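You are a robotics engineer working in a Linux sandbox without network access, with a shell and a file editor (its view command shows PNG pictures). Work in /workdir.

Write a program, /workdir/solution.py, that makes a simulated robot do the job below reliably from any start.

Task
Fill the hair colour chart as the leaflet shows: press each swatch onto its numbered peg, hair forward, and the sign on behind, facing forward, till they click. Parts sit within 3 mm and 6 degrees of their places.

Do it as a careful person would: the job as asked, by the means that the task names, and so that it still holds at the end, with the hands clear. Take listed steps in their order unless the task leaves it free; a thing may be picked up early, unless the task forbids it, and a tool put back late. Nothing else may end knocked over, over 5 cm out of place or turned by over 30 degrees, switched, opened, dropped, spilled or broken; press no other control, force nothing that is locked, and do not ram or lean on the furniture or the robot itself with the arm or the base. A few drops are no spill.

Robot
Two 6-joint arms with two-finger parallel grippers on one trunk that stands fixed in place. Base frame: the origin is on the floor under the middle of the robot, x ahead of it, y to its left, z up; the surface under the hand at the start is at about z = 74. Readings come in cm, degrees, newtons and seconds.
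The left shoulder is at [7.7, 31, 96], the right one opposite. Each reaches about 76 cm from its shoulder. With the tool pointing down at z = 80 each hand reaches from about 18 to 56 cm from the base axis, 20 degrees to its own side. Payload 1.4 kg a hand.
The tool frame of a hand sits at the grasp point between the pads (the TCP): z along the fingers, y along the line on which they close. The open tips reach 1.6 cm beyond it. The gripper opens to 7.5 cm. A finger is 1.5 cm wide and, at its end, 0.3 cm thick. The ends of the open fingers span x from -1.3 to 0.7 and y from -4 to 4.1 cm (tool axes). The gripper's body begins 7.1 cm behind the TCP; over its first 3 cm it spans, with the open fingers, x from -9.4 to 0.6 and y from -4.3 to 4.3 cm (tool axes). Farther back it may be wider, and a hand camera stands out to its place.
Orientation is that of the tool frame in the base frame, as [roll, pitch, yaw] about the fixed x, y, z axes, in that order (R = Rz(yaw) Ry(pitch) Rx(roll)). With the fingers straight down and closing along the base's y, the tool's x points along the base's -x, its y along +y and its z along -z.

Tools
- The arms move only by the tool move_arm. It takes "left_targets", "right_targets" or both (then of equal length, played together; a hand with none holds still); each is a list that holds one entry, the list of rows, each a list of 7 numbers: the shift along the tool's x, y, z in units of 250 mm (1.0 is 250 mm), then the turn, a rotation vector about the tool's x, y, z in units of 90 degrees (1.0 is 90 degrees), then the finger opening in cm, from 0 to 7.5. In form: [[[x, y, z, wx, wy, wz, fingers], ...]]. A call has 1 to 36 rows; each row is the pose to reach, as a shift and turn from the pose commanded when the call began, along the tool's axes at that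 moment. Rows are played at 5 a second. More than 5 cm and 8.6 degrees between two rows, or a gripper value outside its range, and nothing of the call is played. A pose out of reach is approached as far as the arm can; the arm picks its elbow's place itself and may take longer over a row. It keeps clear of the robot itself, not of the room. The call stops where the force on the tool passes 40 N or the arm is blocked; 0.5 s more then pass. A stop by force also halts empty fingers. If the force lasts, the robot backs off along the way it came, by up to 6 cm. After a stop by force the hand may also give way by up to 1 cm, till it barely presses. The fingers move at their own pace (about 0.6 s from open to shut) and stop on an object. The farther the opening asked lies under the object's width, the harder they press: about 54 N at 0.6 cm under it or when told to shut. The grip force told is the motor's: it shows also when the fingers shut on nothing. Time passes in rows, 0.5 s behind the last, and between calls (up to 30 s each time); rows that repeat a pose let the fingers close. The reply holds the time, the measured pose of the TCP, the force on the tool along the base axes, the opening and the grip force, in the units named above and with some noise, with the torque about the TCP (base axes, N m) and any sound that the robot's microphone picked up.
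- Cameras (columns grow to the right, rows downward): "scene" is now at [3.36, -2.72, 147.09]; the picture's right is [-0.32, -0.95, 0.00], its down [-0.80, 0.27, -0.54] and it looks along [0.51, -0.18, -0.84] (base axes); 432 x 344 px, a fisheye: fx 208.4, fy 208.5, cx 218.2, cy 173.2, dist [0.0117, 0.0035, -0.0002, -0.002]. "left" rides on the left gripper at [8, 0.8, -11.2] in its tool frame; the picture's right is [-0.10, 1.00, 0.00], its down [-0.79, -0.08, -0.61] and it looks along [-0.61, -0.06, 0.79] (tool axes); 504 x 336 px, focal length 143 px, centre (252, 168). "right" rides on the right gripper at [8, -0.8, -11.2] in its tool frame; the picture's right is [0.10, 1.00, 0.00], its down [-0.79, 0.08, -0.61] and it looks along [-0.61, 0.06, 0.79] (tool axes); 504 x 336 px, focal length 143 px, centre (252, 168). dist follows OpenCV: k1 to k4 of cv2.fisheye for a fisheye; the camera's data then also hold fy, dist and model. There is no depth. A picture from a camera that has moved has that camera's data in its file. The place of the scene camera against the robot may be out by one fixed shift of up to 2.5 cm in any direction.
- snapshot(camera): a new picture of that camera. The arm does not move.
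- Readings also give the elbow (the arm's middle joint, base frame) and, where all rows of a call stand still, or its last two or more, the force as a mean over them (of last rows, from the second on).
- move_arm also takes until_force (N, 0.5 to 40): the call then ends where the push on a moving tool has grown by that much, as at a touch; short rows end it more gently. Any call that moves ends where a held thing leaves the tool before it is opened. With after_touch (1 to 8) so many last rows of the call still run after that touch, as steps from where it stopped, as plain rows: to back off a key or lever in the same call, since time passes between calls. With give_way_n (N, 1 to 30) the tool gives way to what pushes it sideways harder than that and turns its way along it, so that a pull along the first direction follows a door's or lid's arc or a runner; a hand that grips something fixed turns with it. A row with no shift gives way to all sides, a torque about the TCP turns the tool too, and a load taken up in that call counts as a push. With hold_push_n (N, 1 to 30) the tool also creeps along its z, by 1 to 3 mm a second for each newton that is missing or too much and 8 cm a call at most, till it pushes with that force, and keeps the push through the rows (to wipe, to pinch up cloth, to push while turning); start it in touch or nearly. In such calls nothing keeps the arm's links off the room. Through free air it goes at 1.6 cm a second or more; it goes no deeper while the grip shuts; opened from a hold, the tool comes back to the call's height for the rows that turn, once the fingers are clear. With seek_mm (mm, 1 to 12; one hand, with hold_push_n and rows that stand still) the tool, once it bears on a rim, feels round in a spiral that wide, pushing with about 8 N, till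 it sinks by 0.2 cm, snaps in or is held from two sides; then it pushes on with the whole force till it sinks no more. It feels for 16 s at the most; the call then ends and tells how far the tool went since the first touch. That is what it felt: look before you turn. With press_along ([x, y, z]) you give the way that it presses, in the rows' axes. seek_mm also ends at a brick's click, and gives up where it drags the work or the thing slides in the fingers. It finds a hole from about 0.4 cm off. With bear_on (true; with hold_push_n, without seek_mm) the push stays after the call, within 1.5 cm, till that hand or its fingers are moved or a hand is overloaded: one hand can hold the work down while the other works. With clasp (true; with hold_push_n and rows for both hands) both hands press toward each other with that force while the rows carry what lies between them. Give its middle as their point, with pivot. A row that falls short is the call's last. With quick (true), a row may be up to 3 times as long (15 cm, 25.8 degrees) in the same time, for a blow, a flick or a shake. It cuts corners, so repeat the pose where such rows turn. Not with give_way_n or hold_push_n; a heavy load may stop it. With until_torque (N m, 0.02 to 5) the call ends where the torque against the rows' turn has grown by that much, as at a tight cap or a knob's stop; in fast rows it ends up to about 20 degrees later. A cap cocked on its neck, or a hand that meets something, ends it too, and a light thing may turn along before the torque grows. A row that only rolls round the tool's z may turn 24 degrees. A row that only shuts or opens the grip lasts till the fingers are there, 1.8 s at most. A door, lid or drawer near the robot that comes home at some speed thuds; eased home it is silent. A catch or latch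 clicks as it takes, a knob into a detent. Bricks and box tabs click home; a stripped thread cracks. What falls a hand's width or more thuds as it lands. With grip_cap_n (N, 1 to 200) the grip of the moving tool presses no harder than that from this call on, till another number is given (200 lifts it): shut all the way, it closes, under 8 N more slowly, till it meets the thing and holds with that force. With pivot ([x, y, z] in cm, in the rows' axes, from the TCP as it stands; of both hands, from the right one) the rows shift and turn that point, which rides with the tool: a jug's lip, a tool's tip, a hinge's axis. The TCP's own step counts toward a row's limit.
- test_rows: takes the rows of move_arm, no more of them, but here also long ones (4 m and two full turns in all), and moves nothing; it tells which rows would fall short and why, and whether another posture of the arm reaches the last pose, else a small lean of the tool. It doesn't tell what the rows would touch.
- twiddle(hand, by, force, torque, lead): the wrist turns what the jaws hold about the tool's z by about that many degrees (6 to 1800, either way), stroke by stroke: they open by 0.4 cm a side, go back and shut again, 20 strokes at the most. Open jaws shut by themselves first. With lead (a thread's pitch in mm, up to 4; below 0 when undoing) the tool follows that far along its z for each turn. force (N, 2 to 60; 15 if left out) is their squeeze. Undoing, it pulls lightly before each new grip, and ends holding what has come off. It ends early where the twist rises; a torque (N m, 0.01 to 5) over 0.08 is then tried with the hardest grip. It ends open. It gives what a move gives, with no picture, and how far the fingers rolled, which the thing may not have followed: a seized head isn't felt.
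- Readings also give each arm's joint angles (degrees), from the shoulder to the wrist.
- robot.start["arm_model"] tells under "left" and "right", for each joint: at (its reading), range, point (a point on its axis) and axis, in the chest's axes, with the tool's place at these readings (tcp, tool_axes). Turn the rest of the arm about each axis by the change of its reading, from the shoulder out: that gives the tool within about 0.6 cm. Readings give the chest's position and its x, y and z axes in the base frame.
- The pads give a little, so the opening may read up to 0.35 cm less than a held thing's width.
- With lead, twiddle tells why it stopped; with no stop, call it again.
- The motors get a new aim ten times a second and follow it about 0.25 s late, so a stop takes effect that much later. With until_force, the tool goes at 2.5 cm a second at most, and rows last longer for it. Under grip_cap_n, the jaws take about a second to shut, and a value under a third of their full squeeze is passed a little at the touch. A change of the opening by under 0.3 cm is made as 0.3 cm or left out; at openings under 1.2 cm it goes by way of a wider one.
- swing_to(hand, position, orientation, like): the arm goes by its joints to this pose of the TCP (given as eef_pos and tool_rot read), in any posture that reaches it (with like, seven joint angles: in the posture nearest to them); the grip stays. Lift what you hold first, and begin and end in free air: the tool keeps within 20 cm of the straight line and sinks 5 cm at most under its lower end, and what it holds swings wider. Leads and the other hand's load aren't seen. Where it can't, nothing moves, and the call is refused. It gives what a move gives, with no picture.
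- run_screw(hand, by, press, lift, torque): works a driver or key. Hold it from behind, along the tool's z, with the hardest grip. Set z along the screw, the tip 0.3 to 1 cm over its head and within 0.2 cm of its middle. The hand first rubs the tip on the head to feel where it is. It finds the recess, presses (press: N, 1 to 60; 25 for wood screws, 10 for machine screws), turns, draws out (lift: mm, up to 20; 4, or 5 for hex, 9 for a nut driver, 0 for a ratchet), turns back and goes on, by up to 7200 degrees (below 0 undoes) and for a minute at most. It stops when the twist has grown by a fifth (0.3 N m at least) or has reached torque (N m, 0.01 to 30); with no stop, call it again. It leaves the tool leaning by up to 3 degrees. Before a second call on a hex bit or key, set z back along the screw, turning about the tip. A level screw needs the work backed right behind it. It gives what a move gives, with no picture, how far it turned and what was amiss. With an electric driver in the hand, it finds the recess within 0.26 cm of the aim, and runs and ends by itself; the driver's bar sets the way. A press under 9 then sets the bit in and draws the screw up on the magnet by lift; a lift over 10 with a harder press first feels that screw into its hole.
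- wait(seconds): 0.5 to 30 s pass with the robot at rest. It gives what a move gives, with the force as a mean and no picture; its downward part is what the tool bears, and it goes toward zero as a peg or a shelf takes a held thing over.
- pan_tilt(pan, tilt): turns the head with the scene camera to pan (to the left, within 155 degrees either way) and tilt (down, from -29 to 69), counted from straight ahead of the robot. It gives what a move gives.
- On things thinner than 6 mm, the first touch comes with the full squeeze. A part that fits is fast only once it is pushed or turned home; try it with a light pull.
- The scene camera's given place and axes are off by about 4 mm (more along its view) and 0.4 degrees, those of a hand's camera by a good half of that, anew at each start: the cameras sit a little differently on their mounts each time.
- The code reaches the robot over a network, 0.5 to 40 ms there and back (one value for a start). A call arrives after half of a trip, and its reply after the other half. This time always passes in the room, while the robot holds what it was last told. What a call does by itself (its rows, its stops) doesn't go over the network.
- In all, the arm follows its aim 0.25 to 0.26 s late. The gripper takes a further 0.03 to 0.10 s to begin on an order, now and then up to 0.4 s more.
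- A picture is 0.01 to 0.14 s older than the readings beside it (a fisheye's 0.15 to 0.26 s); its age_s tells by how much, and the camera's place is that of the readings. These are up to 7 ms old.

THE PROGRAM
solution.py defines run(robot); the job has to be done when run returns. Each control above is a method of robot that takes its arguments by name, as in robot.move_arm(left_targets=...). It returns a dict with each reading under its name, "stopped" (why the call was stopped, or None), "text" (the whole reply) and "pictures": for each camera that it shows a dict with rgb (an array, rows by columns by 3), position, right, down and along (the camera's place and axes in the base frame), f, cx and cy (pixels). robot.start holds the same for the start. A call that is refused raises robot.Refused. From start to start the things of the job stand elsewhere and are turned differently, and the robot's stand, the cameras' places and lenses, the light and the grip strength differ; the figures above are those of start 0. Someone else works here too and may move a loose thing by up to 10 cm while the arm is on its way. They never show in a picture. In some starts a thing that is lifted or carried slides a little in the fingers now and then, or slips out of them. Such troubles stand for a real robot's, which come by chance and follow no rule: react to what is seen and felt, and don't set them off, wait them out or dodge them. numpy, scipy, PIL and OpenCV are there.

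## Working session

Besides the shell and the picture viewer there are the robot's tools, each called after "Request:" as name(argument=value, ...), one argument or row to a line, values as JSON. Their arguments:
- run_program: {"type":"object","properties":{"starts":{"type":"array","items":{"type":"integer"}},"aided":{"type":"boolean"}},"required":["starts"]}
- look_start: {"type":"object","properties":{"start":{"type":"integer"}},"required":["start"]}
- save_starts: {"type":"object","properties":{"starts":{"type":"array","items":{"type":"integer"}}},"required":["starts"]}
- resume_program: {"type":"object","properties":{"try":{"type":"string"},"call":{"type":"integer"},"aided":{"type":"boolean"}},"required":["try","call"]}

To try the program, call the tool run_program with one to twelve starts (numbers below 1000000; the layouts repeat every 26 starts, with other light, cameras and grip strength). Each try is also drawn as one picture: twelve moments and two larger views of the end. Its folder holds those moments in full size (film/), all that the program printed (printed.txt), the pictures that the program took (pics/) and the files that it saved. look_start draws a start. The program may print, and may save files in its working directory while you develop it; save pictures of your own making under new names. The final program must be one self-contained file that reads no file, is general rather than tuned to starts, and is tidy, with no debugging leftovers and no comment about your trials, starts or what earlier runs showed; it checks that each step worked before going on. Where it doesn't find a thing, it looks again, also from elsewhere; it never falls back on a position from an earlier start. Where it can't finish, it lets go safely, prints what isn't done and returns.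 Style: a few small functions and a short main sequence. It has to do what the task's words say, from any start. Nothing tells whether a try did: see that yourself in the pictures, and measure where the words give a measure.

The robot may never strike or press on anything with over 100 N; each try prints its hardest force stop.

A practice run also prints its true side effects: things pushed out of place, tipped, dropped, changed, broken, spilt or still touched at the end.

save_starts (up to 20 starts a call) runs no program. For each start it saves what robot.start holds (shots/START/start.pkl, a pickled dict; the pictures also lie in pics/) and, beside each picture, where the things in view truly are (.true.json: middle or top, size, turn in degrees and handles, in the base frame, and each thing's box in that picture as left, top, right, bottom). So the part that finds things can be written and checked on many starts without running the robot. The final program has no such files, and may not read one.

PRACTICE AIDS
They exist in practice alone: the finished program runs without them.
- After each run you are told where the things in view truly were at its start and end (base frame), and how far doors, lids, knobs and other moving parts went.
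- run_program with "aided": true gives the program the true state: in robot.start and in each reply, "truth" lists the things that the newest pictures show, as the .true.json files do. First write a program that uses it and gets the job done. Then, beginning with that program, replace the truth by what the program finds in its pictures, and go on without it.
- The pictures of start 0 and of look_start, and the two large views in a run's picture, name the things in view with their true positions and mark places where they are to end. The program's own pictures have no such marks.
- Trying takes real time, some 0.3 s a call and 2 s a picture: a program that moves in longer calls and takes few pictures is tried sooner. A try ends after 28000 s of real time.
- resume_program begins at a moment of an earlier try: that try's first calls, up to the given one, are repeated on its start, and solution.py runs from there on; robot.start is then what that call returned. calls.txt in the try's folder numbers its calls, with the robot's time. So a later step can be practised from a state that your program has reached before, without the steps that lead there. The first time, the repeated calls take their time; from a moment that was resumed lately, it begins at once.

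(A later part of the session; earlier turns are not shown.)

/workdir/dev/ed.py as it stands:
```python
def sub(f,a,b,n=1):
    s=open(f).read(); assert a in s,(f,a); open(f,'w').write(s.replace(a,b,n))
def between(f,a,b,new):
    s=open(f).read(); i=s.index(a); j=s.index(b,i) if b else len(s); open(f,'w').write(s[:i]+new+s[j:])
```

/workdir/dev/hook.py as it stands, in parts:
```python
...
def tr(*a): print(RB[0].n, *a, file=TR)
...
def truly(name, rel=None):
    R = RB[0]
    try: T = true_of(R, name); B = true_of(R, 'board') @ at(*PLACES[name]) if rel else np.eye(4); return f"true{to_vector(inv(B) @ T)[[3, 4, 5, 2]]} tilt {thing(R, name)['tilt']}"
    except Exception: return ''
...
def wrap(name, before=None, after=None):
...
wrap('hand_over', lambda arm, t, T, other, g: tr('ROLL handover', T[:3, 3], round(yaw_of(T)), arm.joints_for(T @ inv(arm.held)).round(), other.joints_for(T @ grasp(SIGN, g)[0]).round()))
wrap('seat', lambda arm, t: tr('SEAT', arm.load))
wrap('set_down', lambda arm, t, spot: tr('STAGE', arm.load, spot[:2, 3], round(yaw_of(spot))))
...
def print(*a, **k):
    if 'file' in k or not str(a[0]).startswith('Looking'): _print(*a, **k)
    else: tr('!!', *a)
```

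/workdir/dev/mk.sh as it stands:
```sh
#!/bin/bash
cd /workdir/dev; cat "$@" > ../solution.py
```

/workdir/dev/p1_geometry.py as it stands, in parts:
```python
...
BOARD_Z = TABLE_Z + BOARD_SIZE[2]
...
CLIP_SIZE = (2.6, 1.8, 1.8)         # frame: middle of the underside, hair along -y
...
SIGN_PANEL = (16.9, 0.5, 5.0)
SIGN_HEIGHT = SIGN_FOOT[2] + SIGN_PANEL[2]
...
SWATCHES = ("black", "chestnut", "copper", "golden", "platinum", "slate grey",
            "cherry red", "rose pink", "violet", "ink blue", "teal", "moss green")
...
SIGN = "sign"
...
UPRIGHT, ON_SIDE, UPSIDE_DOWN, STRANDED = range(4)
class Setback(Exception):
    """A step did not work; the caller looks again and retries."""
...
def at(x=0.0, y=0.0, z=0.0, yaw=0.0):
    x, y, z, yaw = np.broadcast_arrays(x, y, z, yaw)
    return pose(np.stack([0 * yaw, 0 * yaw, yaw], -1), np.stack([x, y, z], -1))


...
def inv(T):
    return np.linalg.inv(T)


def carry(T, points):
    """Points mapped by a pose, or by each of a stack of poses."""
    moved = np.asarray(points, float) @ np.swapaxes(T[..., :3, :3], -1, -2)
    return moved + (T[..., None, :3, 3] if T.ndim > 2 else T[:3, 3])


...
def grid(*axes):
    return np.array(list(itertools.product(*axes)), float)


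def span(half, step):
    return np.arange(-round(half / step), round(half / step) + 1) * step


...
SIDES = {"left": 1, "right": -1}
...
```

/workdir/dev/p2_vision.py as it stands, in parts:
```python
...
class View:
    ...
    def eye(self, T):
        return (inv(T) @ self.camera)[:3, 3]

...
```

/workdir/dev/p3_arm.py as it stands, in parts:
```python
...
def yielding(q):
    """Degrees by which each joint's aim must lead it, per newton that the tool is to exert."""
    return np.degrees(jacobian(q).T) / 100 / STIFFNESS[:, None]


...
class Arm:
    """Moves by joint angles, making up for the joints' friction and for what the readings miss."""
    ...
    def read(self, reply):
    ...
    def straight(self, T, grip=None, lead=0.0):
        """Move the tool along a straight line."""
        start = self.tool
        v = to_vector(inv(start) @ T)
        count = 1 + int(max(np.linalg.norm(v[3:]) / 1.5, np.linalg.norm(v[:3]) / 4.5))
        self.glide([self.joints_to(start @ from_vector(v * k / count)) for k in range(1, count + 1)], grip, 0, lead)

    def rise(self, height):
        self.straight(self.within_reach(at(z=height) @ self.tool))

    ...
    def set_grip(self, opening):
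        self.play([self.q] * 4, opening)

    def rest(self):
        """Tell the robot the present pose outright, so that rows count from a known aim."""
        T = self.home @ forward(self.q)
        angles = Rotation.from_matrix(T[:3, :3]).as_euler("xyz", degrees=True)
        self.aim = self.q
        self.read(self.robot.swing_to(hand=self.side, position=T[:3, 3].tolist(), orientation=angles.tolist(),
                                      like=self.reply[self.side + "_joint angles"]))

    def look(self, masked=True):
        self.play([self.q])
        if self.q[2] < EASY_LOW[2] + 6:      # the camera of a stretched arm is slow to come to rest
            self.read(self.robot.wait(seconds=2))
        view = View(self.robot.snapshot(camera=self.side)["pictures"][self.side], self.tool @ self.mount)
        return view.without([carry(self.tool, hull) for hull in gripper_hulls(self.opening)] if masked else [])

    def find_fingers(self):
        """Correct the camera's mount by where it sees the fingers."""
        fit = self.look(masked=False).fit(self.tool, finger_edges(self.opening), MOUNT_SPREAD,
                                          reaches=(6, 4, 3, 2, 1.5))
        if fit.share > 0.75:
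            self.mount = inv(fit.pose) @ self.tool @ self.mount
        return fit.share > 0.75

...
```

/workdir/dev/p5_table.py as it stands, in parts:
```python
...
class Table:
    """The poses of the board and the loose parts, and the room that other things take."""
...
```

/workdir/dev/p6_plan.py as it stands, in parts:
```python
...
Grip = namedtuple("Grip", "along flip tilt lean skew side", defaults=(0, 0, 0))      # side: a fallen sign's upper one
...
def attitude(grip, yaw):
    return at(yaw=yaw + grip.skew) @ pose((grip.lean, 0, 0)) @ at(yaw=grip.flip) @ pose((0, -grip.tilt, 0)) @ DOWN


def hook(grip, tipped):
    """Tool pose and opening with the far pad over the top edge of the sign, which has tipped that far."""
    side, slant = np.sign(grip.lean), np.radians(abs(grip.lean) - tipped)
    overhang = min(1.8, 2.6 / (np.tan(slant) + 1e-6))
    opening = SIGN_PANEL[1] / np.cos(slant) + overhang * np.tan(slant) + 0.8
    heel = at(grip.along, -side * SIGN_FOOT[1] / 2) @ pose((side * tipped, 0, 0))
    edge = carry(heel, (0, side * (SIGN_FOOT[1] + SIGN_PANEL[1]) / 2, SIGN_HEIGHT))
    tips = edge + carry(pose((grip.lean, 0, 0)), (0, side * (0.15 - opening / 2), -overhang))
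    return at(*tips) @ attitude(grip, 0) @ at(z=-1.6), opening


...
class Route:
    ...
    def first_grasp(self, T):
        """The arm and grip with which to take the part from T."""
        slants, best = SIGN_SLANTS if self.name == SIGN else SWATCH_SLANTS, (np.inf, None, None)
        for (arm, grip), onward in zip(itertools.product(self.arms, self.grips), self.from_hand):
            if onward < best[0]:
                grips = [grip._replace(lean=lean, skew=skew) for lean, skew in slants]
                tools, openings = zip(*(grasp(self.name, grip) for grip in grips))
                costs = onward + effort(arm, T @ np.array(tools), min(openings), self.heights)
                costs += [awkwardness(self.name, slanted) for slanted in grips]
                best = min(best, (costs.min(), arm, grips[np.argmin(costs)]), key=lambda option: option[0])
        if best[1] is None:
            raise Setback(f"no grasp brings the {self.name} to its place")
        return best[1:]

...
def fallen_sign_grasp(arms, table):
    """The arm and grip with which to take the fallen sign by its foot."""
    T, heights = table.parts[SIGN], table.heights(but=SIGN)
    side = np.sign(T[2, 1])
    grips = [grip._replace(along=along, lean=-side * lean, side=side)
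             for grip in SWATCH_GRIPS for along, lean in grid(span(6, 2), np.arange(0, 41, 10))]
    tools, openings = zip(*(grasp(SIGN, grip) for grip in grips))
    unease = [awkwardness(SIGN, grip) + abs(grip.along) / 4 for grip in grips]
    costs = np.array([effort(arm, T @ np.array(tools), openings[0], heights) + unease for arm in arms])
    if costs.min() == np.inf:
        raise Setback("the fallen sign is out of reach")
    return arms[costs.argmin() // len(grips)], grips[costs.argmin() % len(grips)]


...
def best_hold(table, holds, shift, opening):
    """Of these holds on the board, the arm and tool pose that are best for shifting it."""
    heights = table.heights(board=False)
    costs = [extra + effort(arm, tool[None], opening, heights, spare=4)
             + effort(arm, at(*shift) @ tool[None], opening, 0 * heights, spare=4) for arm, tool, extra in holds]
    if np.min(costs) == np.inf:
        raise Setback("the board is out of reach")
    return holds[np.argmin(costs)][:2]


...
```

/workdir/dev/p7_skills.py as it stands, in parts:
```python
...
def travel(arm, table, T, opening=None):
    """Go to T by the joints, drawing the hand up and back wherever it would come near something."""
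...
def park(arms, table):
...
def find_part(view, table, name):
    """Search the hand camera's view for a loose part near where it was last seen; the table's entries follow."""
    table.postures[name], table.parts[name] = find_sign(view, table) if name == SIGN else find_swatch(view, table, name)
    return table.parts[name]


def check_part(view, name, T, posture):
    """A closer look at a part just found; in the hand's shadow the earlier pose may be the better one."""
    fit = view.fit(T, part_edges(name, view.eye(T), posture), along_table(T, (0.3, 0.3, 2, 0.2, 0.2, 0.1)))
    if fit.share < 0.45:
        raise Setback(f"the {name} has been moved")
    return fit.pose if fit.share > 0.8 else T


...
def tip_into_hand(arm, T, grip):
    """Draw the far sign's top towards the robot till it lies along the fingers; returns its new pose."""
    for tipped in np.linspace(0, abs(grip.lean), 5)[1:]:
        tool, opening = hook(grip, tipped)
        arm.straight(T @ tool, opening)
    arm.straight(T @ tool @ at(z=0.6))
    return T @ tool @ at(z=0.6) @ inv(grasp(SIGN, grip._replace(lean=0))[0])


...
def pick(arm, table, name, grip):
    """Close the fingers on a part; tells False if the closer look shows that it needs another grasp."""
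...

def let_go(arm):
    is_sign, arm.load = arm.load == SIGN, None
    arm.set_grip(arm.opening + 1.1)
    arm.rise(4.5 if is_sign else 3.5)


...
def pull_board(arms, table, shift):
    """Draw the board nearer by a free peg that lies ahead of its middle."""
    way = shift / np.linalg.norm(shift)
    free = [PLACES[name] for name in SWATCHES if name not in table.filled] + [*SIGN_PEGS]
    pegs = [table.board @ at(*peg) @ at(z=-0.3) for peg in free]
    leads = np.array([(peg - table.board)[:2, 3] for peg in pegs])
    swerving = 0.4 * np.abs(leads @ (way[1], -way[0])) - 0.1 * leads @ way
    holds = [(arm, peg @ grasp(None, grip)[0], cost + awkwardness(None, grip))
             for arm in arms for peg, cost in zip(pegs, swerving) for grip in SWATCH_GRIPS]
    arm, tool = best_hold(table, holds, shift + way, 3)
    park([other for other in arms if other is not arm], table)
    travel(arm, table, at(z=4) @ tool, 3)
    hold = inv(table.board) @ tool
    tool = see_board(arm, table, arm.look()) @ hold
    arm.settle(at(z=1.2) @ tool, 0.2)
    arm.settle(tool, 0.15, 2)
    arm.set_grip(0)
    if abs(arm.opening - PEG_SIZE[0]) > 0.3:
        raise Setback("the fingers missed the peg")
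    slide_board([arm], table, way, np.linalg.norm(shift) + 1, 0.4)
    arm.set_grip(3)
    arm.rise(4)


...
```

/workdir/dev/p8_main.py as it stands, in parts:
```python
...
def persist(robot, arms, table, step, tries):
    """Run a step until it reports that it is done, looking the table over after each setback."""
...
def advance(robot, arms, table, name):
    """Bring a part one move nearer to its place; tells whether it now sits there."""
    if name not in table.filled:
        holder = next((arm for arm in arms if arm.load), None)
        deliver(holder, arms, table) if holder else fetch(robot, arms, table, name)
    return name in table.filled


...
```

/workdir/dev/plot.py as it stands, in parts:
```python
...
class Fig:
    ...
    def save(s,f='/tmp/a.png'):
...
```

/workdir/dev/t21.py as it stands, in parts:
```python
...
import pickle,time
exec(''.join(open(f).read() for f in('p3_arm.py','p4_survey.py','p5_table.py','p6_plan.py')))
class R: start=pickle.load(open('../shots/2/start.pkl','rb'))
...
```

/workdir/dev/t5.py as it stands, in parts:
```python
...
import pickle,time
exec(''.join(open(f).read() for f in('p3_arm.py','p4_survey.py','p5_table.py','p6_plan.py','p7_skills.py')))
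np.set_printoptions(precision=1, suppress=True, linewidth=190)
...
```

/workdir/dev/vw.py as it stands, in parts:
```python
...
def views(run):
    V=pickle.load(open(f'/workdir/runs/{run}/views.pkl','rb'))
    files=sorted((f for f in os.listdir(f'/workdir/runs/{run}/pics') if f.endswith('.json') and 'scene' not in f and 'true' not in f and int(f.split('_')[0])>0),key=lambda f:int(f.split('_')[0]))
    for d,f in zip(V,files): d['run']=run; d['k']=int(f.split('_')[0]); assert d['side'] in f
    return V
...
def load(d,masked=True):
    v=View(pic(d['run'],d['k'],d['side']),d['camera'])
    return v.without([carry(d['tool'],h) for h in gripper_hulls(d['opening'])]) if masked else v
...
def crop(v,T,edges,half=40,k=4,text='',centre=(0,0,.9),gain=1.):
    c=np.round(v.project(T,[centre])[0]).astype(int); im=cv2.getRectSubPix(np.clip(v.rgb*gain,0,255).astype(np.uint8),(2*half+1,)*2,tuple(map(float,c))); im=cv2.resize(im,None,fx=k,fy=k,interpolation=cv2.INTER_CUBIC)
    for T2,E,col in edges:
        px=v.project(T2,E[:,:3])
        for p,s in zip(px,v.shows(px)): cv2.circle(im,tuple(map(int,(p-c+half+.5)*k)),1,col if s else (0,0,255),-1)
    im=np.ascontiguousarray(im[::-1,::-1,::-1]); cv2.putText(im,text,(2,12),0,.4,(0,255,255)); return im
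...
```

View /tmp/a.png

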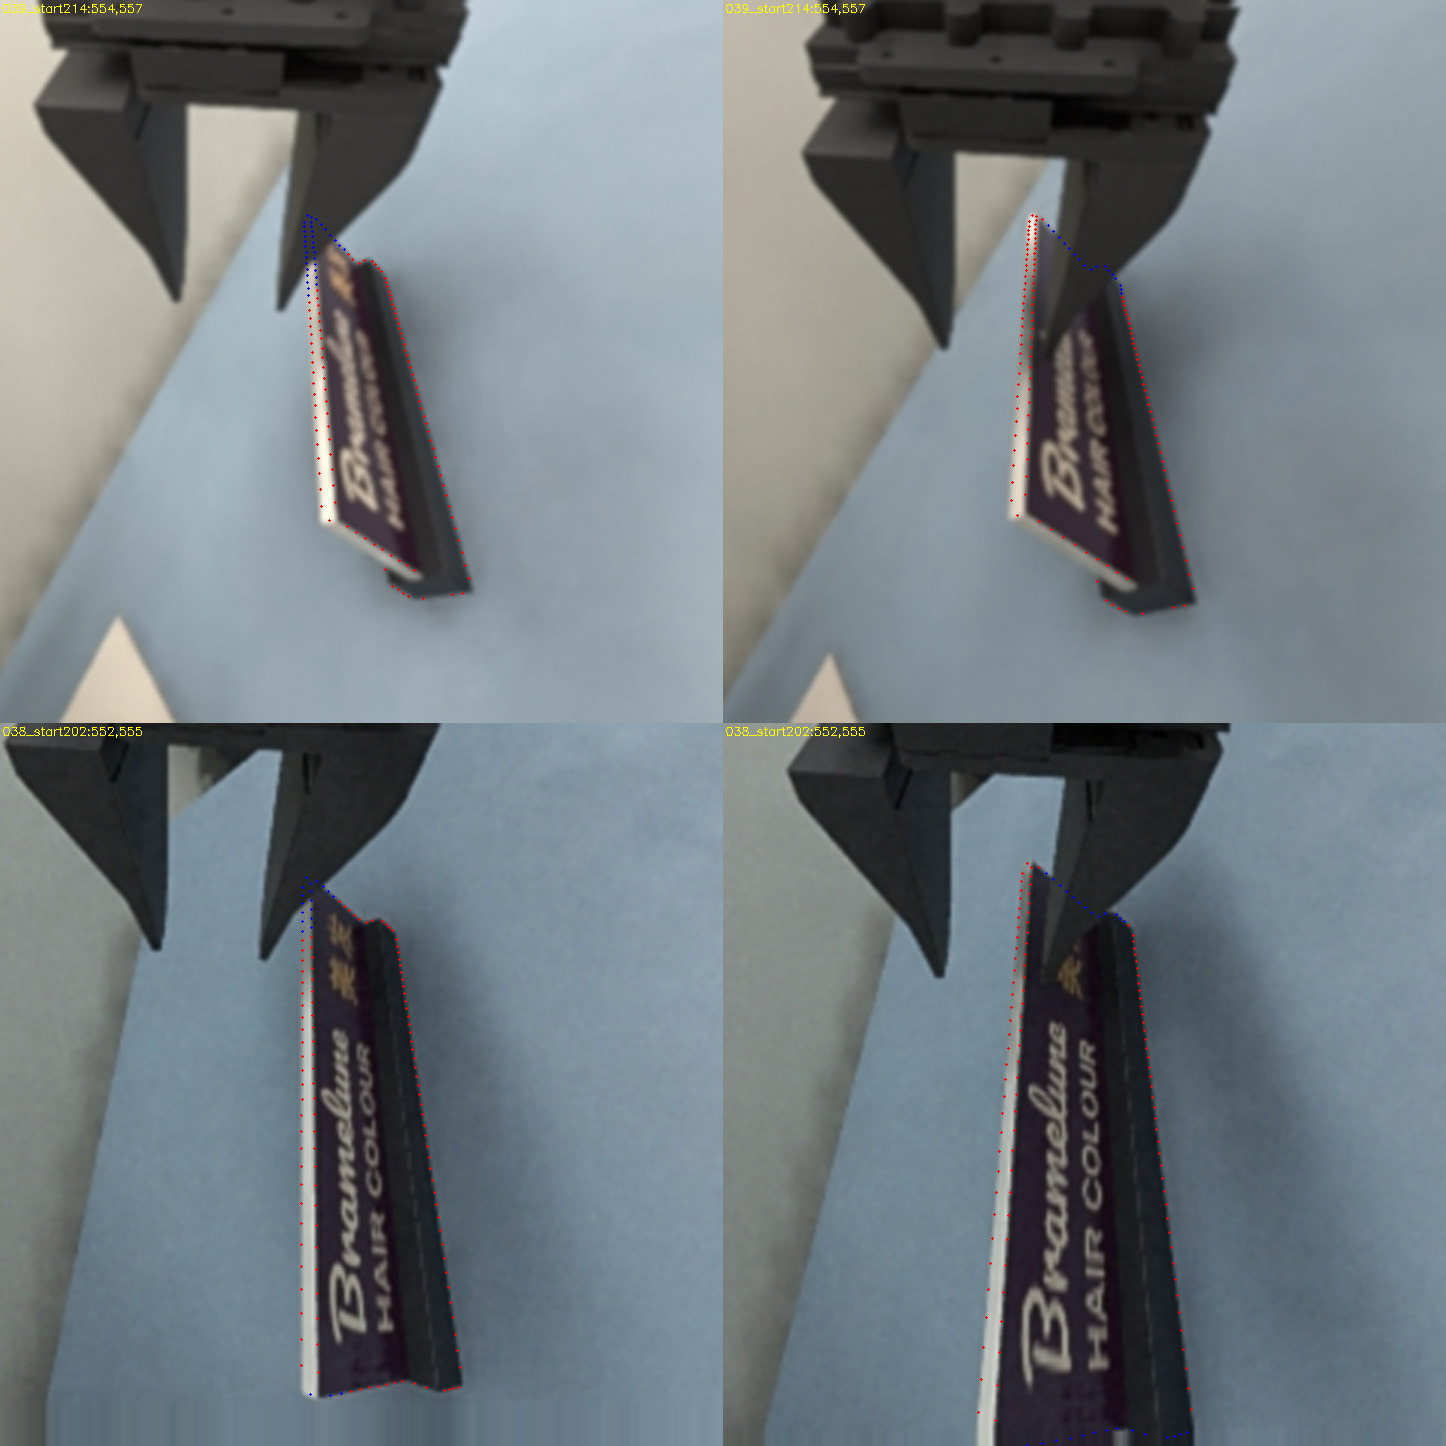

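```bash
cd /workdir/dev; cat > ../solution.py <<'E'
import pickle
def run(robot):
    L=pickle.load(open('/workdir/runs/039_start214/log.pkl','rb'))
    for i in range(558,565):
        n,kw,r0=L[i]; r=getattr(robot,n)(**kw)
        s=robot.snapshot(camera='right')
        print(i+1,r['right_eef_pos'],r0['right_eef_pos'],r['right_width'],[(t['centre'],t['yaw'],t.get('tilt')) for t in s['truth'] if 'sign' in t['name']])
E
```

```text
(no output)
```

Request:
resume_program(
  try="039_start214",
  call=558,
  aided=true,
)

```text
start 214: the program ran to its end; ended at 825 s after 14 calls; force stops 0; side effects: none; picture: runs/040_start214/film.png
truly, at the start (base frame, cm): colour chart board middle [48.6, 0.4, 75.1], turned -91.0 degrees; rose pink hair swatch middle [37.3, 20.5, 74.9], turned -82.0 degrees; copper hair swatch middle [39.6, 26.8, 74.9], turned -79.0 degrees; teal hair swatch middle [44.2, 36.3, 74.9], turned -110.0 degrees; platinum hair swatch middle [55.9, 20.1, 74.9], turned -98.0 degrees; cherry red hair swatch middle [53.5, 26.5, 74.9], turned -66.0 degrees; black hair swatch middle [57.4, 34.6, 74.9], turned 42.0 degrees; moss green hair swatch middle [41.7, -21.0, 74.9], turned -96.0 degrees; golden hair swatch middle [43.0, -27.3, 74.9], turned -115.0 degrees; violet hair swatch middle [35.5, -36.4, 74.9], turned -59.0 degrees; chestnut hair swatch middle [59.1, -21.3, 74.9], turned -120.0 degrees; ink blue hair swatch middle [54.7, -28.7, 74.9], turned -92.0 degrees; slate grey hair swatch middle [65.3, -35.5, 74.9], turned -84.0 degrees; hair colour sign middle [73.2, -19.7, 77.4], turned -61.0 degrees
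truly, at the end (base frame, cm): colour chart board middle [43.5, 1.9, 75.1], turned -90.0 degrees; rose pink hair swatch middle [37.0, 9.2, 76.3], turned -90.0 degrees; copper hair swatch middle [46.5, 4.3, 76.3], turned -90.0 degrees; teal hair swatch middle [37.1, -5.6, 76.3], turned -89.0 degrees; platinum hair swatch middle [46.5, -5.5, 76.3], turned -89.0 degrees; cherry red hair swatch middle [37.0, 14.0, 76.3], turned -89.0 degrees; black hair swatch middle [46.4, 14.2, 76.3], turned -91.0 degrees; moss green hair swatch middle [37.1, -10.4, 76.3], turned -90.0 degrees; golden hair swatch middle [46.5, -0.5, 76.3], turned -91.0 degrees; violet hair swatch middle [37.1, 4.3, 76.3], turned -90.0 degrees; chestnut hair swatch middle [46.4, 9.2, 76.3], turned -90.0 degrees; ink blue hair swatch middle [37.1, -0.6, 76.3], turned -90.0 degrees; slate grey hair swatch middle [46.5, -10.4, 76.3], turned -90.0 degrees; hair colour sign middle [70.8, -20.1, 74.8], turned -76.0 degrees; colour chart leaflet middle [78.4, 18.1, 87.3], turned -95.0 degrees
559 [71.69, -17.47, 78.35] [71.69, -17.46, 78.35] 3.33 [([73.2, -19.7, 77.4], -61.0, 0)]
560 [70.68, -18.24, 78.52] [70.82, -18.26, 78.51] 2.64 [([73.0, -19.5, 76.8], -76.0, 57)]
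561 [69.53, -18.84, 78.51] [69.68, -18.86, 78.65] 2.05 [([72.7, -19.6, 76.5], -76.0, 62)]
562 [68.67, -19.4, 78.43] [68.59, -19.39, 78.21] 1.65 [([70.9, -20.1, 74.9], -76.0, 98)]
563 [67.71, -20.0, 77.9] [67.49, -19.98, 77.72] 1.35 [([70.8, -20.1, 74.8], -76.0, 100)]
564 [68.45, -19.85, 78.0] [68.41, -19.77, 77.99] 1.35 [([70.8, -20.1, 74.8], -76.0, 100)]
565 [68.48, -19.72, 78.07] [68.46, -19.75, 78.14] 0.0 [([70.8, -20.1, 74.8], -76.0, 100)]
```

```bash
cd /workdir/dev; ls ../runs/040_start214/pics; python - <<'E'
from PIL import Image
import glob,numpy as np,cv2
fs=sorted(glob.glob('/workdir/runs/040_start214/pics/*right.png'))
ims=[np.array(Image.open(f).convert('RGB').rotate(180).crop((150,30,370,250)).resize((660,660),Image.BICUBIC)) for f in fs[-7:-3]]
Image.fromarray(np.vstack([np.hstack(ims[:2]),np.hstack(ims[2:4])])).save('/tmp/a.png')
E
```

```text
613_right.json
613_right.png
615_right.json
615_right.png
617_right.json
617_right.png
619_right.json
619_right.png
621_right.json
621_right.png
623_right.json
623_right.png
625_right.json
625_right.png
```

View /tmp/a.png

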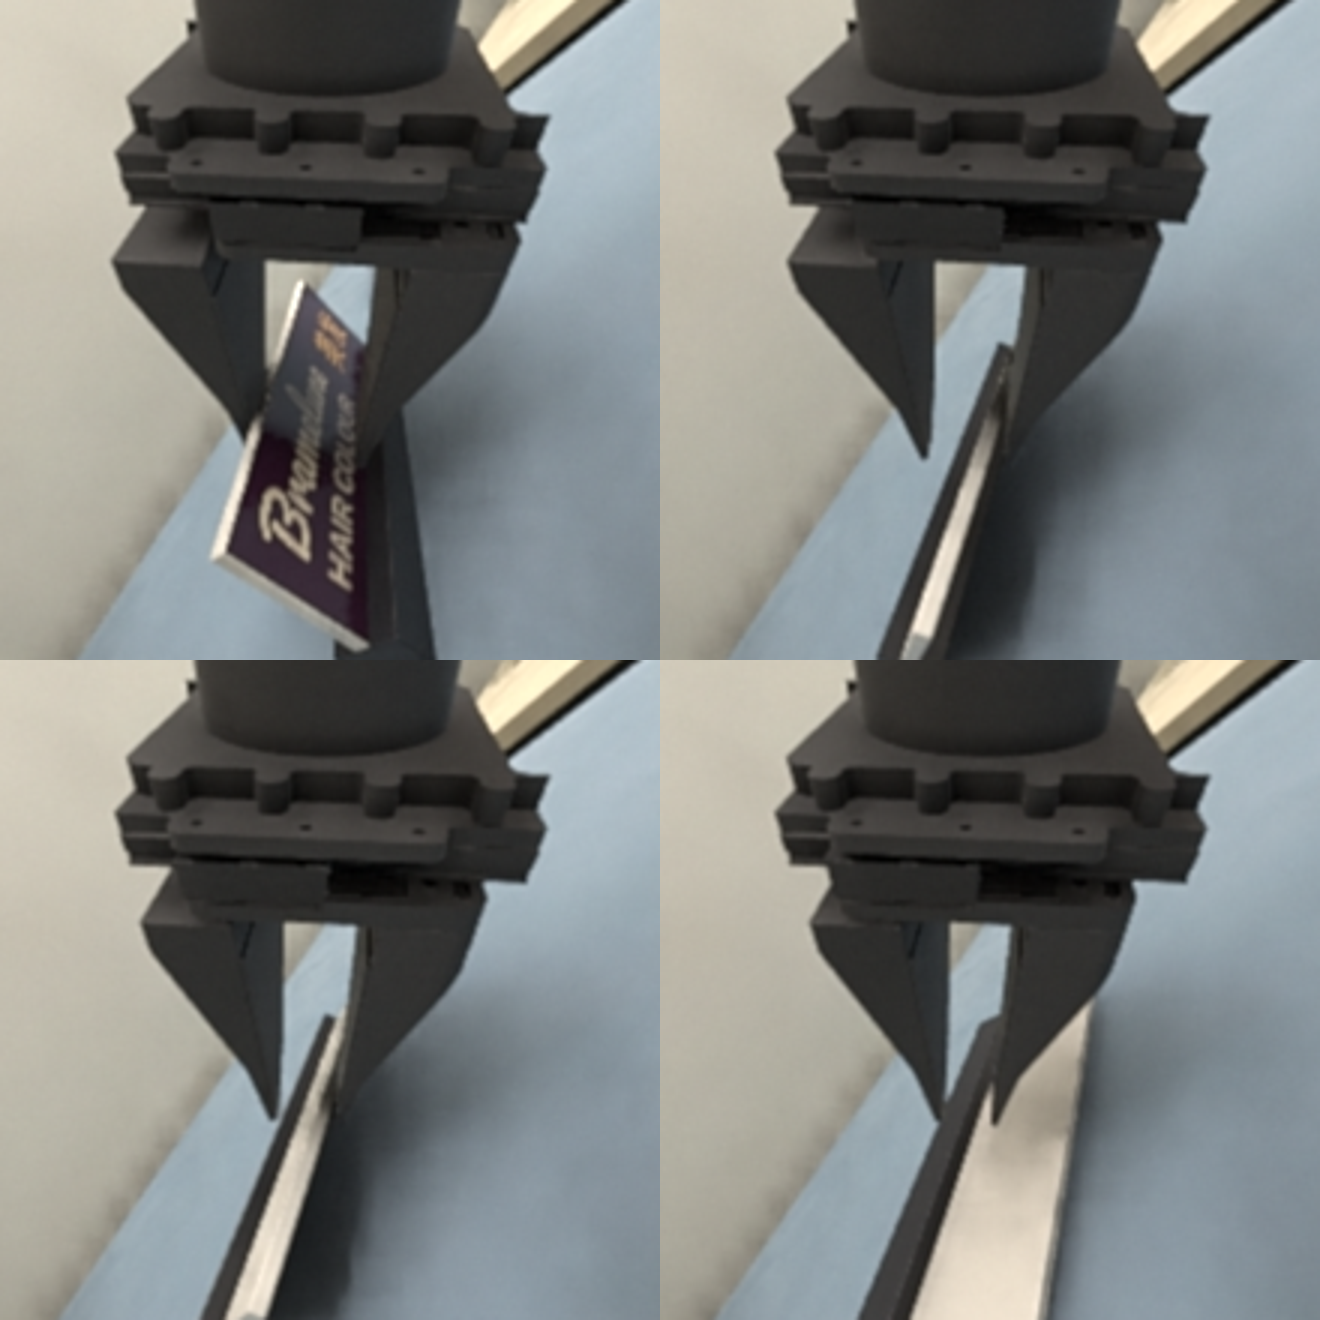

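```bash
cd /workdir/dev; cat > t29.py <<'E'
from vw import *
import glob,re,sys
for p in sorted(glob.glob('/workdir/runs/%s_*/trace.txt'%(sys.argv[1] if len(sys.argv)>1 else '03[4-9]'))):
    run=p.split('/')[3]; txt=open(p).read()
    m=re.search(r'(\d+) PICK sign right \(([-\d, ]+)\)',txt)
    if not m: continue
    g=Grip(*[{2:2.5,-2:-2.5}.get(int(x),int(x)) if i==0 else int(x) for i,x in enumerate(m.group(2).split(','))])
    if g.side or not g.lean: continue
    err=np.array(re.findall(r'calib right \[([^\]]*)\]',txt)[-1].split(),float)
    V=[d for d in views(run) if d['n']>int(m.group(1))]; L=pickle.load(open(f'/workdir/runs/{run}/log.pkl','rb'))
    d=V[1]; T=check_part(load(d),SIGN,d['parts'][SIGN],0)
    a=Arm.__new__(Arm); a.side='right'; a.home=at(6,-30,96); a.error=err; a.q=None; a.lag=0.; a.clicks=a.pops=0
    a.read(L[d['n']-2][2]); fix=d['tool']@inv(a.tool)
    rows=[]
    for i in range(d['n'],d['n']+14):
        if L[i][0]!='move_arm': break
        a.read(L[i][2]); rows.append((fix@a.tool,L[i][1]['right_targets'][0][-1][6],len(L[i][1]['right_targets'][0])))
        if rows[-1][1]==0: break
    out=[]
    for (tool,o,n),tp in zip(rows[-7:-2],np.linspace(0,g.lean,5)):
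        want,op=hook(g,tp); e=(inv(T)@tool@at(z=1.6))[:3,3]-(want@at(z=1.6))[:3,3]
        out.append(f'({e[1]:+.2f} {e[2]:+.2f})')
    print(run,tuple(g[:4]),'elbow',round(d['q'][2]),' '.join(out),len(rows))
E
python t29.py
```

```text
034_start20 (2.5, 0, 0, 45) elbow 52 (-0.08 -0.13) (+0.14 +0.24) (+0.11 +0.06) (-0.05 -0.35) (-0.15 -0.33) 10
034_start21 (2.5, 0, 0, 60) elbow 52 (+0.12 -0.07) (+0.29 +0.25) (+0.47 +0.88) (-0.03 -0.34) (-0.10 -0.46) 8
034_start22 (2.5, 180, 30, 30) elbow 59 (-0.06 -0.14) (+0.29 -0.02) (+0.14 +0.05) (+0.13 +0.08) (+0.18 +0.15) 8
034_start23 (0, 180, 30, 35) elbow 55 (+0.08 -0.03) (+0.04 +0.02) (+0.00 -0.01) (-0.17 -0.17) (-0.15 -0.18) 8
034_start24 (0, 180, 0, 40) elbow 55 (-0.14 -0.13) (-0.06 -0.20) (+0.05 +0.09) (-0.23 -0.16) (-0.29 -0.26) 8
034_start25 (-2.5, 0, 30, 20) elbow 45 (-0.15 -0.12) (+0.10 -0.07) (+0.08 -0.08) (+0.12 -0.07) (+0.16 -0.06) 9
038_start103 (-2.5, 180, -20, 25) elbow 49 (+0.07 -0.00) (-0.03 -0.13) (-0.06 -0.12) (-0.03 -0.15) (-0.10 -0.24) 11
038_start104 (0, 0, 0, 45) elbow 57 (-0.15 -0.16) (+0.01 -0.07) (-0.16 -0.27) (-0.23 -0.44) (-0.34 -0.48) 8
038_start200 (0, 180, 0, 35) elbow 53 (+0.02 +0.04) (+0.28 +0.43) (+0.12 +0.22) (-0.12 -0.10) (-0.22 -0.11) 14
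038_start201 (2.5, 180, 15, 40) elbow 50 (+0.09 -0.14) (+0.37 -0.11) (+0.29 +0.24) (+0.05 -0.14) (+0.01 -0.19) 10
038_start202 (2.5, 0, 0, 45) elbow 53 (-0.03 -0.14) (+0.13 +0.04) (+0.03 +0.02) (-0.15 -0.33) (-0.16 -0.31) 8
038_start203 (2.5, 0, 0, 60) elbow 52 (-0.10 -0.08) (+0.12 +0.36) (+0.04 +0.12) (-0.25 -0.60) (-0.29 -0.40) 8
038_start204 (2.5, 180, 30, 30) elbow 58 (+0.16 +0.08) (+0.34 +0.04) (+0.13 +0.04) (+0.18 +0.10) (+0.06 -0.02) 10
038_start205 (2.5, 180, 30, 30) elbow 50 (+0.03 -0.12) (-0.02 -0.23) (-0.23 -0.30) (-0.28 -0.23) (-0.02 -0.01) 8
038_start206 (0, 180, 0, 40) elbow 53 (+0.02 -0.12) (+0.17 -0.09) (+0.03 -0.18) (-0.16 -0.39) (-0.21 -0.36) 8
038_start207 (0, 0, 30, 20) elbow 48  2
038_start218 (0, 0, 0, 25) elbow 54 (-0.07 -0.16) (+0.04 -0.25) (+0.03 -0.01) (+0.02 -0.02) (-0.05 -0.10) 8
038_start220 (0, 180, 0, 35) elbow 53 (+0.04 -0.23) (-0.11 -0.33) (+0.10 +0.21) (+0.04 +0.03) (-0.05 -0.08) 8
039_start208 (0, 0, 0, 45) elbow 57 (-0.18 -0.10) (-0.14 -0.31) (+0.03 +0.14) (-0.07 -0.45) (-0.16 -0.27) 8
039_start209 (2.5, 0, -20, 25) elbow 58 (-0.13 -0.21) (-0.09 -0.40) (+0.07 +0.02) (-0.01 -0.10) (-0.07 -0.21) 10
039_start210 (-2.5, 0, 15, 60) elbow 47 (-0.11 -0.10) (+0.22 +0.36) (+0.28 +0.83) (-0.28 -0.77) (-0.19 -0.43) 8
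039_start211 (0, 180, 30, 30) elbow 50 (-0.13 -0.01) (+0.04 -0.05) (+0.04 +0.16) (+0.15 +0.04) (-0.01 -0.06) 8
039_start212 (0, 0, 0, 25) elbow 49 (+0.15 -0.03) (+0.06 -0.41) (+0.12 -0.00) (+0.00 -0.10) (-0.14 -0.20) 9
039_start213 (2.5, 180, 15, 40) elbow 52 (+0.12 -0.11) (+0.36 +0.38) (+0.39 +0.27) (+0.08 -0.26) (-0.17 -0.35) 10
039_start214 (-2.5, 0, 15, 45) elbow 49 (-0.10 -0.21) (-0.06 -0.43) (-0.19 -0.33) (-0.24 -0.51) (-0.42 -0.48) 8
039_start216 (0, 180, 30, 25) elbow 50 (-0.05 +0.09) (+0.06 +0.04) (+0.11 +0.11) (+0.11 +0.14) (-0.00 +0.07) 8
039_start219 (0, 180, 0, 50) elbow 54 (-0.06 -0.09) (+0.15 +0.04) (+0.03 +0.14) (-0.21 -0.37) (-0.27 -0.43) 8
039_start221 (2.5, 180, 30, 40) elbow 59 (-0.10 -0.02) (+0.05 -0.09) (+0.03 +0.00) (-0.14 -0.25) (-0.17 -0.36) 8
```

```bash
cd /workdir/dev; cat > ../solution.py <<'E'
import pickle, numpy as np
def run(robot):
    L=pickle.load(open('/workdir/runs/039_start214/log.pkl','rb'))
    def show(tag,r):
        s=robot.snapshot(camera='right')
        print(tag,r['right_eef_pos'],r['right_width'],r['right_force'],[(t['centre'],t['yaw'],t.get('tilt')) for t in s['truth'] if 'sign' in t['name']])
    show(559,robot.move_arm(**L[558][1]))
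    rows=np.array(L[559][1]['right_targets'][0]); print(rows*[25,25,25,90,90,90,1])
    from scipy.spatial.transform import Rotation as R
    def P(r):
        T=np.eye(4); T[:3,:3]=R.from_rotvec(r[3:6]*np.pi/2).as_matrix(); T[:3,3]=r[:3]*25; return T
    last=np.eye(4)
    steps=[(rows[0]*.5,3.33),(rows[0],3.33),((rows[0]+rows[1])/2,3.33),(rows[1],3.33),(rows[1],3.0),(rows[1],2.64)]
    for r,o in steps:
        D=np.linalg.inv(last)@P(r); last=P(r)
        show(o,robot.move_arm(right_targets=[[[*map(float,D[:3,3]/25),*map(float,R.from_matrix(D[:3,:3]).as_rotvec()/(np.pi/2)),o]]]))
E
```

```text
(no output)
```

Request:
resume_program(
  try="039_start214",
  call=558,
  aided=true,
)

```text
start 214: the program ran to its end; ended at 824 s after 14 calls; force stops 0; side effects: chart sign is still touched; picture: runs/041_start214/film.png
truly, at the start (base frame, cm): colour chart board middle [48.6, 0.4, 75.1], turned -91.0 degrees; rose pink hair swatch middle [37.3, 20.5, 74.9], turned -82.0 degrees; copper hair swatch middle [39.6, 26.8, 74.9], turned -79.0 degrees; teal hair swatch middle [44.2, 36.3, 74.9], turned -110.0 degrees; platinum hair swatch middle [55.9, 20.1, 74.9], turned -98.0 degrees; cherry red hair swatch middle [53.5, 26.5, 74.9], turned -66.0 degrees; black hair swatch middle [57.4, 34.6, 74.9], turned 42.0 degrees; moss green hair swatch middle [41.7, -21.0, 74.9], turned -96.0 degrees; golden hair swatch middle [43.0, -27.3, 74.9], turned -115.0 degrees; violet hair swatch middle [35.5, -36.4, 74.9], turned -59.0 degrees; chestnut hair swatch middle [59.1, -21.3, 74.9], turned -120.0 degrees; ink blue hair swatch middle [54.7, -28.7, 74.9], turned -92.0 degrees; slate grey hair swatch middle [65.3, -35.5, 74.9], turned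 -84.0 degrees; hair colour sign middle [73.2, -19.7, 77.4], turned -61.0 degrees
truly, at the end (base frame, cm): colour chart board middle [43.5, 1.9, 75.1], turned -90.0 degrees; rose pink hair swatch middle [37.0, 9.2, 76.3], turned -90.0 degrees; copper hair swatch middle [46.5, 4.3, 76.3], turned -90.0 degrees; teal hair swatch middle [37.1, -5.6, 76.3], turned -89.0 degrees; platinum hair swatch middle [46.5, -5.5, 76.3], turned -89.0 degrees; cherry red hair swatch middle [37.0, 14.0, 76.3], turned -89.0 degrees; black hair swatch middle [46.4, 14.2, 76.3], turned -91.0 degrees; moss green hair swatch middle [37.1, -10.4, 76.3], turned -90.0 degrees; golden hair swatch middle [46.5, -0.5, 76.3], turned -91.0 degrees; violet hair swatch middle [37.1, 4.3, 76.3], turned -90.0 degrees; chestnut hair swatch middle [46.4, 9.2, 76.3], turned -90.0 degrees; ink blue hair swatch middle [37.1, -0.6, 76.3], turned -90.0 degrees; slate grey hair swatch middle [46.5, -10.4, 76.3], turned -90.0 degrees; hair colour sign middle [72.5, -20.0, 77.5], turned -61.0 degrees; colour chart leaflet middle [78.4, 18.1, 87.3], turned -95.0 degrees
559 [71.69, -17.47, 78.35] 3.33 [-3.8, 0.6, 2.4] [([73.2, -19.7, 77.4], -61.0, 0)]
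[[-0.63297797  0.65338801 -1.09081652 -0.95296383 -0.35923659  0.03446103
   2.60406644]
 [-1.2447388   1.24930459 -2.21607833 -1.90355347 -0.72881287  0.0590338
   2.60406644]]
3.33 [71.7, -17.56, 78.29] 3.33 [7.1, 1.1, -0.9] [([73.0, -19.7, 77.4], -61.0, 2)]
3.33 [71.45, -17.78, 78.21] 3.33 [5.5, 0.8, -0.8] [([72.9, -19.8, 77.5], -61.0, 5)]
3.33 [70.92, -17.95, 78.25] 3.33 [3.5, 1.4, -1.1] [([72.6, -19.9, 77.5], -61.0, 10)]
3.33 [70.81, -18.19, 78.83] 3.33 [5.4, 0.9, -0.8] [([72.8, -19.9, 77.5], -61.0, 7)]
3.0 [70.76, -18.23, 78.83] 3.04 [2.4, 0.6, -0.4] [([72.7, -19.9, 77.5], -61.0, 9)]
2.64 [70.78, -18.24, 78.83] 2.64 [1.4, 0.4, -1.1] [([72.5, -20.0, 77.5], -61.0, 11)]
```

```bash
cd /workdir/dev; cat ex9.py ex12.py; python - <<'E'
from ed import *
sub('p6_plan.py','''def hook(grip, tipped):
    """Tool pose and opening with the far pad over the top edge of the sign, which has tipped that far."""
    side, slant = np.sign(grip.lean), np.radians(abs(grip.lean) - tipped)
    overhang = min(1.8, 2.6 / (np.tan(slant) + 1e-6))
    opening = SIGN_PANEL[1] / np.cos(slant) + overhang * np.tan(slant) + 0.8
''','''def hook(grip, tipped, least_opening=0.0):
    """Tool pose and opening with the far pad over the top edge of the sign, which has tipped that far."""
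    side, slant = np.sign(grip.lean), np.radians(abs(grip.lean) - tipped)
    overhang = min(1.8, 2.6 / (np.tan(slant) + 1e-6))
    opening = max(SIGN_PANEL[1] / np.cos(slant) + overhang * np.tan(slant) + 0.8, least_opening)
''')
sub('p7_skills.py','''    for tipped in np.linspace(0, abs(grip.lean), 5)[1:]:
        tool, opening = hook(grip, tipped)
        arm.straight(T @ tool, opening)
    arm.straight(T @ tool @ at(z=0.6))
    return''','''    angles = np.linspace(0, abs(grip.lean), 5)
    for before, tipped in zip(angles, angles[1:]):      # the fingers close a step late, or they kick its foot away
        tool, opening = hook(grip, tipped, hook(grip, before)[1])
        arm.straight(T @ tool, opening)
    tool, opening = hook(grip, angles[-1])
    arm.straight(T @ tool @ at(z=0.6), opening)
    return''')
sub('p6_plan.py','''        """The arm and grip with which to take the part from T."""''','''        """The arm and grip with which to take the part from T, if there are any."""''')
sub('p6_plan.py','''        if best[1] is None:
            raise Setback(f"no grasp brings the {self.name} to its place")
        return best[1:]''','''        return best[1:]''')
sub('p6_plan.py','''    """The arm and grip with which to take the fallen sign by its foot."""''','''    """The arm and grip with which to take the fallen sign by its foot, if there are any."""''')
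sub('p6_plan.py','''        raise Setback("the fallen sign is out of reach")
''','''        return None, None
''')
sub('p6_plan.py','''    """Of these holds on the board, the arm and tool pose that are best for shifting it."""''','''    """Of these holds on a thing, the arm and tool pose that are best for shifting it."""''')
sub('p6_plan.py','''        raise Setback("the board is out of reach")''','''        raise Setback("the thing to be shifted is out of reach")''')
sub('p7_skills.py','''def let_go(arm):''','''def drag_nearer(arms, table, name):
    """Lay the shut fingers on a far part that no grasp reaches, and draw it in."""
    T, top = table.parts[name], (0, 0, SIGN_HEIGHT - 2.5 if name == SIGN else CLIP_SIZE[2])
    far = min(np.linalg.norm((T - arm.home)[:2, 3]) for arm in arms) > 50
    if not far or table.postures[name] == (UPRIGHT if name == SIGN else STRANDED):
        raise Setback(f"no grasp brings the {name} to its place")
    way = (35, np.copysign(38, T[1, 3])) - T[:2, 3]
    shift = 8 * way / np.linalg.norm(way)
    holds = [(arm, at(*carry(T, top), yaw) @ attitude(Grip(0, flip, 0, lean), -90) @ at(z=-1.6), lean / 100)
             for arm in arms for yaw, flip, lean in grid(span(45, 15), (0, 180), np.arange(15, 60, 5))]
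    arm, tool = best_hold(table, holds, shift, 0)
    park([other for other in arms if other is not arm], table)
    travel(arm, table, at(z=6) @ tool, 3)
    tool = at(*carry(find_part(arm.look(), table, name), top) - carry(T, top)) @ tool
    arm.straight(at(z=1) @ tool, 0)
    table.stale = True
    for T in (tool, at(*shift) @ tool):
        arm.straight(T, lead=yielding(arm.q) @ (0, 0, -4))
    arm.rise(5)


def let_go(arm):''')
sub('p8_main.py','''        park([other for other in arms if other is not arm], table)
        if pick(''','''        if arm is None:
            return drag_nearer(arms, table, name)
        park([other for other in arms if other is not arm], table)
        if pick(''')
E

```

```text
def run(robot):
    arms, table = [Arm(robot, side) for side in SIDES], Table()
    persist(robot, arms, table, lambda: get_ready(robot, arms, table), 4)
    if robot.start['truth'] and thing(robot, 'sign')['tilt'] > 50:
        for name in ('chestnut', 'ink blue', SIGN):
            persist(robot, arms, table, lambda: advance(robot, arms, table, name), 10)
    else:
        for i, name in enumerate(('black', 'slate grey', 'golden', 'teal')):
            SAB[name] = (UPSIDE_DOWN, UPSIDE_DOWN, ON_SIDE, ON_SIDE)[i]
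            persist(robot, arms, table, lambda: advance(robot, arms, table, name), 20)
    look_over(robot, arms, table)
SAB = {}; _find_part = find_part; _topple = topple
def find_part(view, table, name):
    _find_part(view, table, name)
    if name in SAB: table.postures[name] = UPSIDE_DOWN if SAB[name] == UPSIDE_DOWN else 3
TOPPLING[3] = TOPPLING[ON_SIDE]
def topple(arm, table, spot):
    SAB.pop(arm.load, None); _topple(arm, table, spot)
def run(robot):
    global SWATCH_SLANTS
    arms, table = [Arm(robot, side) for side in SIDES], Table()
    persist(robot, arms, table, lambda: get_ready(robot, arms, table), 4)
    normal = SWATCH_SLANTS
    for i, name in enumerate(SWATCHES):
        SWATCH_SLANTS = [(s * (24, 32)[i % 2], k) for s in (1, -1) for k in span(20, 10)]
        persist(robot, arms, table, lambda: fetch(robot, arms, table, name) or any(a.load for a in arms), 2)
        SWATCH_SLANTS = normal
        persist(robot, arms, table, lambda: advance(robot, arms, table, name), 8)
```

```bash
cd /workdir/dev; cat > ex13.py <<'E'
def run(robot):
    import re
    txt = open('/workdir/runs/039_start214/trace.txt').read()
    robot.start['pictures'] = {s: robot.snapshot(camera=s)['pictures'][s] for s in SIDES}
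    arms, table = [Arm(robot, side) for side in SIDES], Table()
    table.filled, table.board, table.pulls = list(SWATCHES), at(42.8, 0.96, BOARD_Z, -90), 3
    table.home = at(48, -0.5, BOARD_Z, -91)
    for arm in arms:
        arm.error = np.array(re.findall(r'calib %s \[([^\]]*)\]' % arm.side, txt)[-1].split(), float)
        arm.rest(); arm.set_grip(7.5); print(arm.find_fingers())
    print(persist(robot, arms, table, lambda: advance(robot, arms, table, SIGN), 12))
E
python - <<'E'
from ed import *
sub('hook.py',"wrap('seat', lambda","wrap('drag_nearer', lambda arms, t, n: tr('DRAG', n, t.parts[n][:3, 3], truly(n)))\nwrap('seat', lambda")
E
./mk.sh p[1-8]_*.py ex13.py hook.py; python -m py_compile ../solution.py
```

```text
(no output)
```

Request:
resume_program(
  try="039_start214",
  call=572,
  aided=true,
)

```text
start 214: the program ran to its end; ended at 955 s after 80 calls; force stops 0; side effects: none; picture: runs/042_start214/film.png
truly, at the start (base frame, cm): colour chart board middle [48.6, 0.4, 75.1], turned -91.0 degrees; rose pink hair swatch middle [37.3, 20.5, 74.9], turned -82.0 degrees; copper hair swatch middle [39.6, 26.8, 74.9], turned -79.0 degrees; teal hair swatch middle [44.2, 36.3, 74.9], turned -110.0 degrees; platinum hair swatch middle [55.9, 20.1, 74.9], turned -98.0 degrees; cherry red hair swatch middle [53.5, 26.5, 74.9], turned -66.0 degrees; black hair swatch middle [57.4, 34.6, 74.9], turned 42.0 degrees; moss green hair swatch middle [41.7, -21.0, 74.9], turned -96.0 degrees; golden hair swatch middle [43.0, -27.3, 74.9], turned -115.0 degrees; violet hair swatch middle [35.5, -36.4, 74.9], turned -59.0 degrees; chestnut hair swatch middle [59.1, -21.3, 74.9], turned -120.0 degrees; ink blue hair swatch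 middle [54.7, -28.7, 74.9], turned -92.0 degrees; slate grey hair swatch middle [65.3, -35.5, 74.9], turned -84.0 degrees; hair colour sign middle [73.2, -19.7, 77.4], turned -61.0 degrees
truly, at the end (base frame, cm): colour chart board middle [43.5, 1.9, 75.1], turned -90.0 degrees; rose pink hair swatch middle [37.0, 9.2, 76.3], turned -90.0 degrees; copper hair swatch middle [46.5, 4.3, 76.3], turned -90.0 degrees; teal hair swatch middle [37.1, -5.6, 76.3], turned -89.0 degrees; platinum hair swatch middle [46.5, -5.5, 76.3], turned -89.0 degrees; cherry red hair swatch middle [37.0, 14.0, 76.3], turned -89.0 degrees; black hair swatch middle [46.4, 14.2, 76.3], turned -91.0 degrees; moss green hair swatch middle [37.1, -10.4, 76.3], turned -90.0 degrees; golden hair swatch middle [46.5, -0.5, 76.3], turned -91.0 degrees; violet hair swatch middle [37.1, 4.3, 76.3], turned -90.0 degrees; chestnut hair swatch middle [46.4, 9.2, 76.3], turned -90.0 degrees; ink blue hair swatch middle [37.1, -0.6, 76.3], turned -90.0 degrees; slate grey hair swatch middle [46.5, -10.4, 76.3], turned -90.0 degrees; hair colour sign middle [53.4, 1.9, 78.8], turned -90.0 degrees; colour chart leaflet middle [78.4, 18.1, 87.3], turned -95.0 degrees
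True
True
True
```

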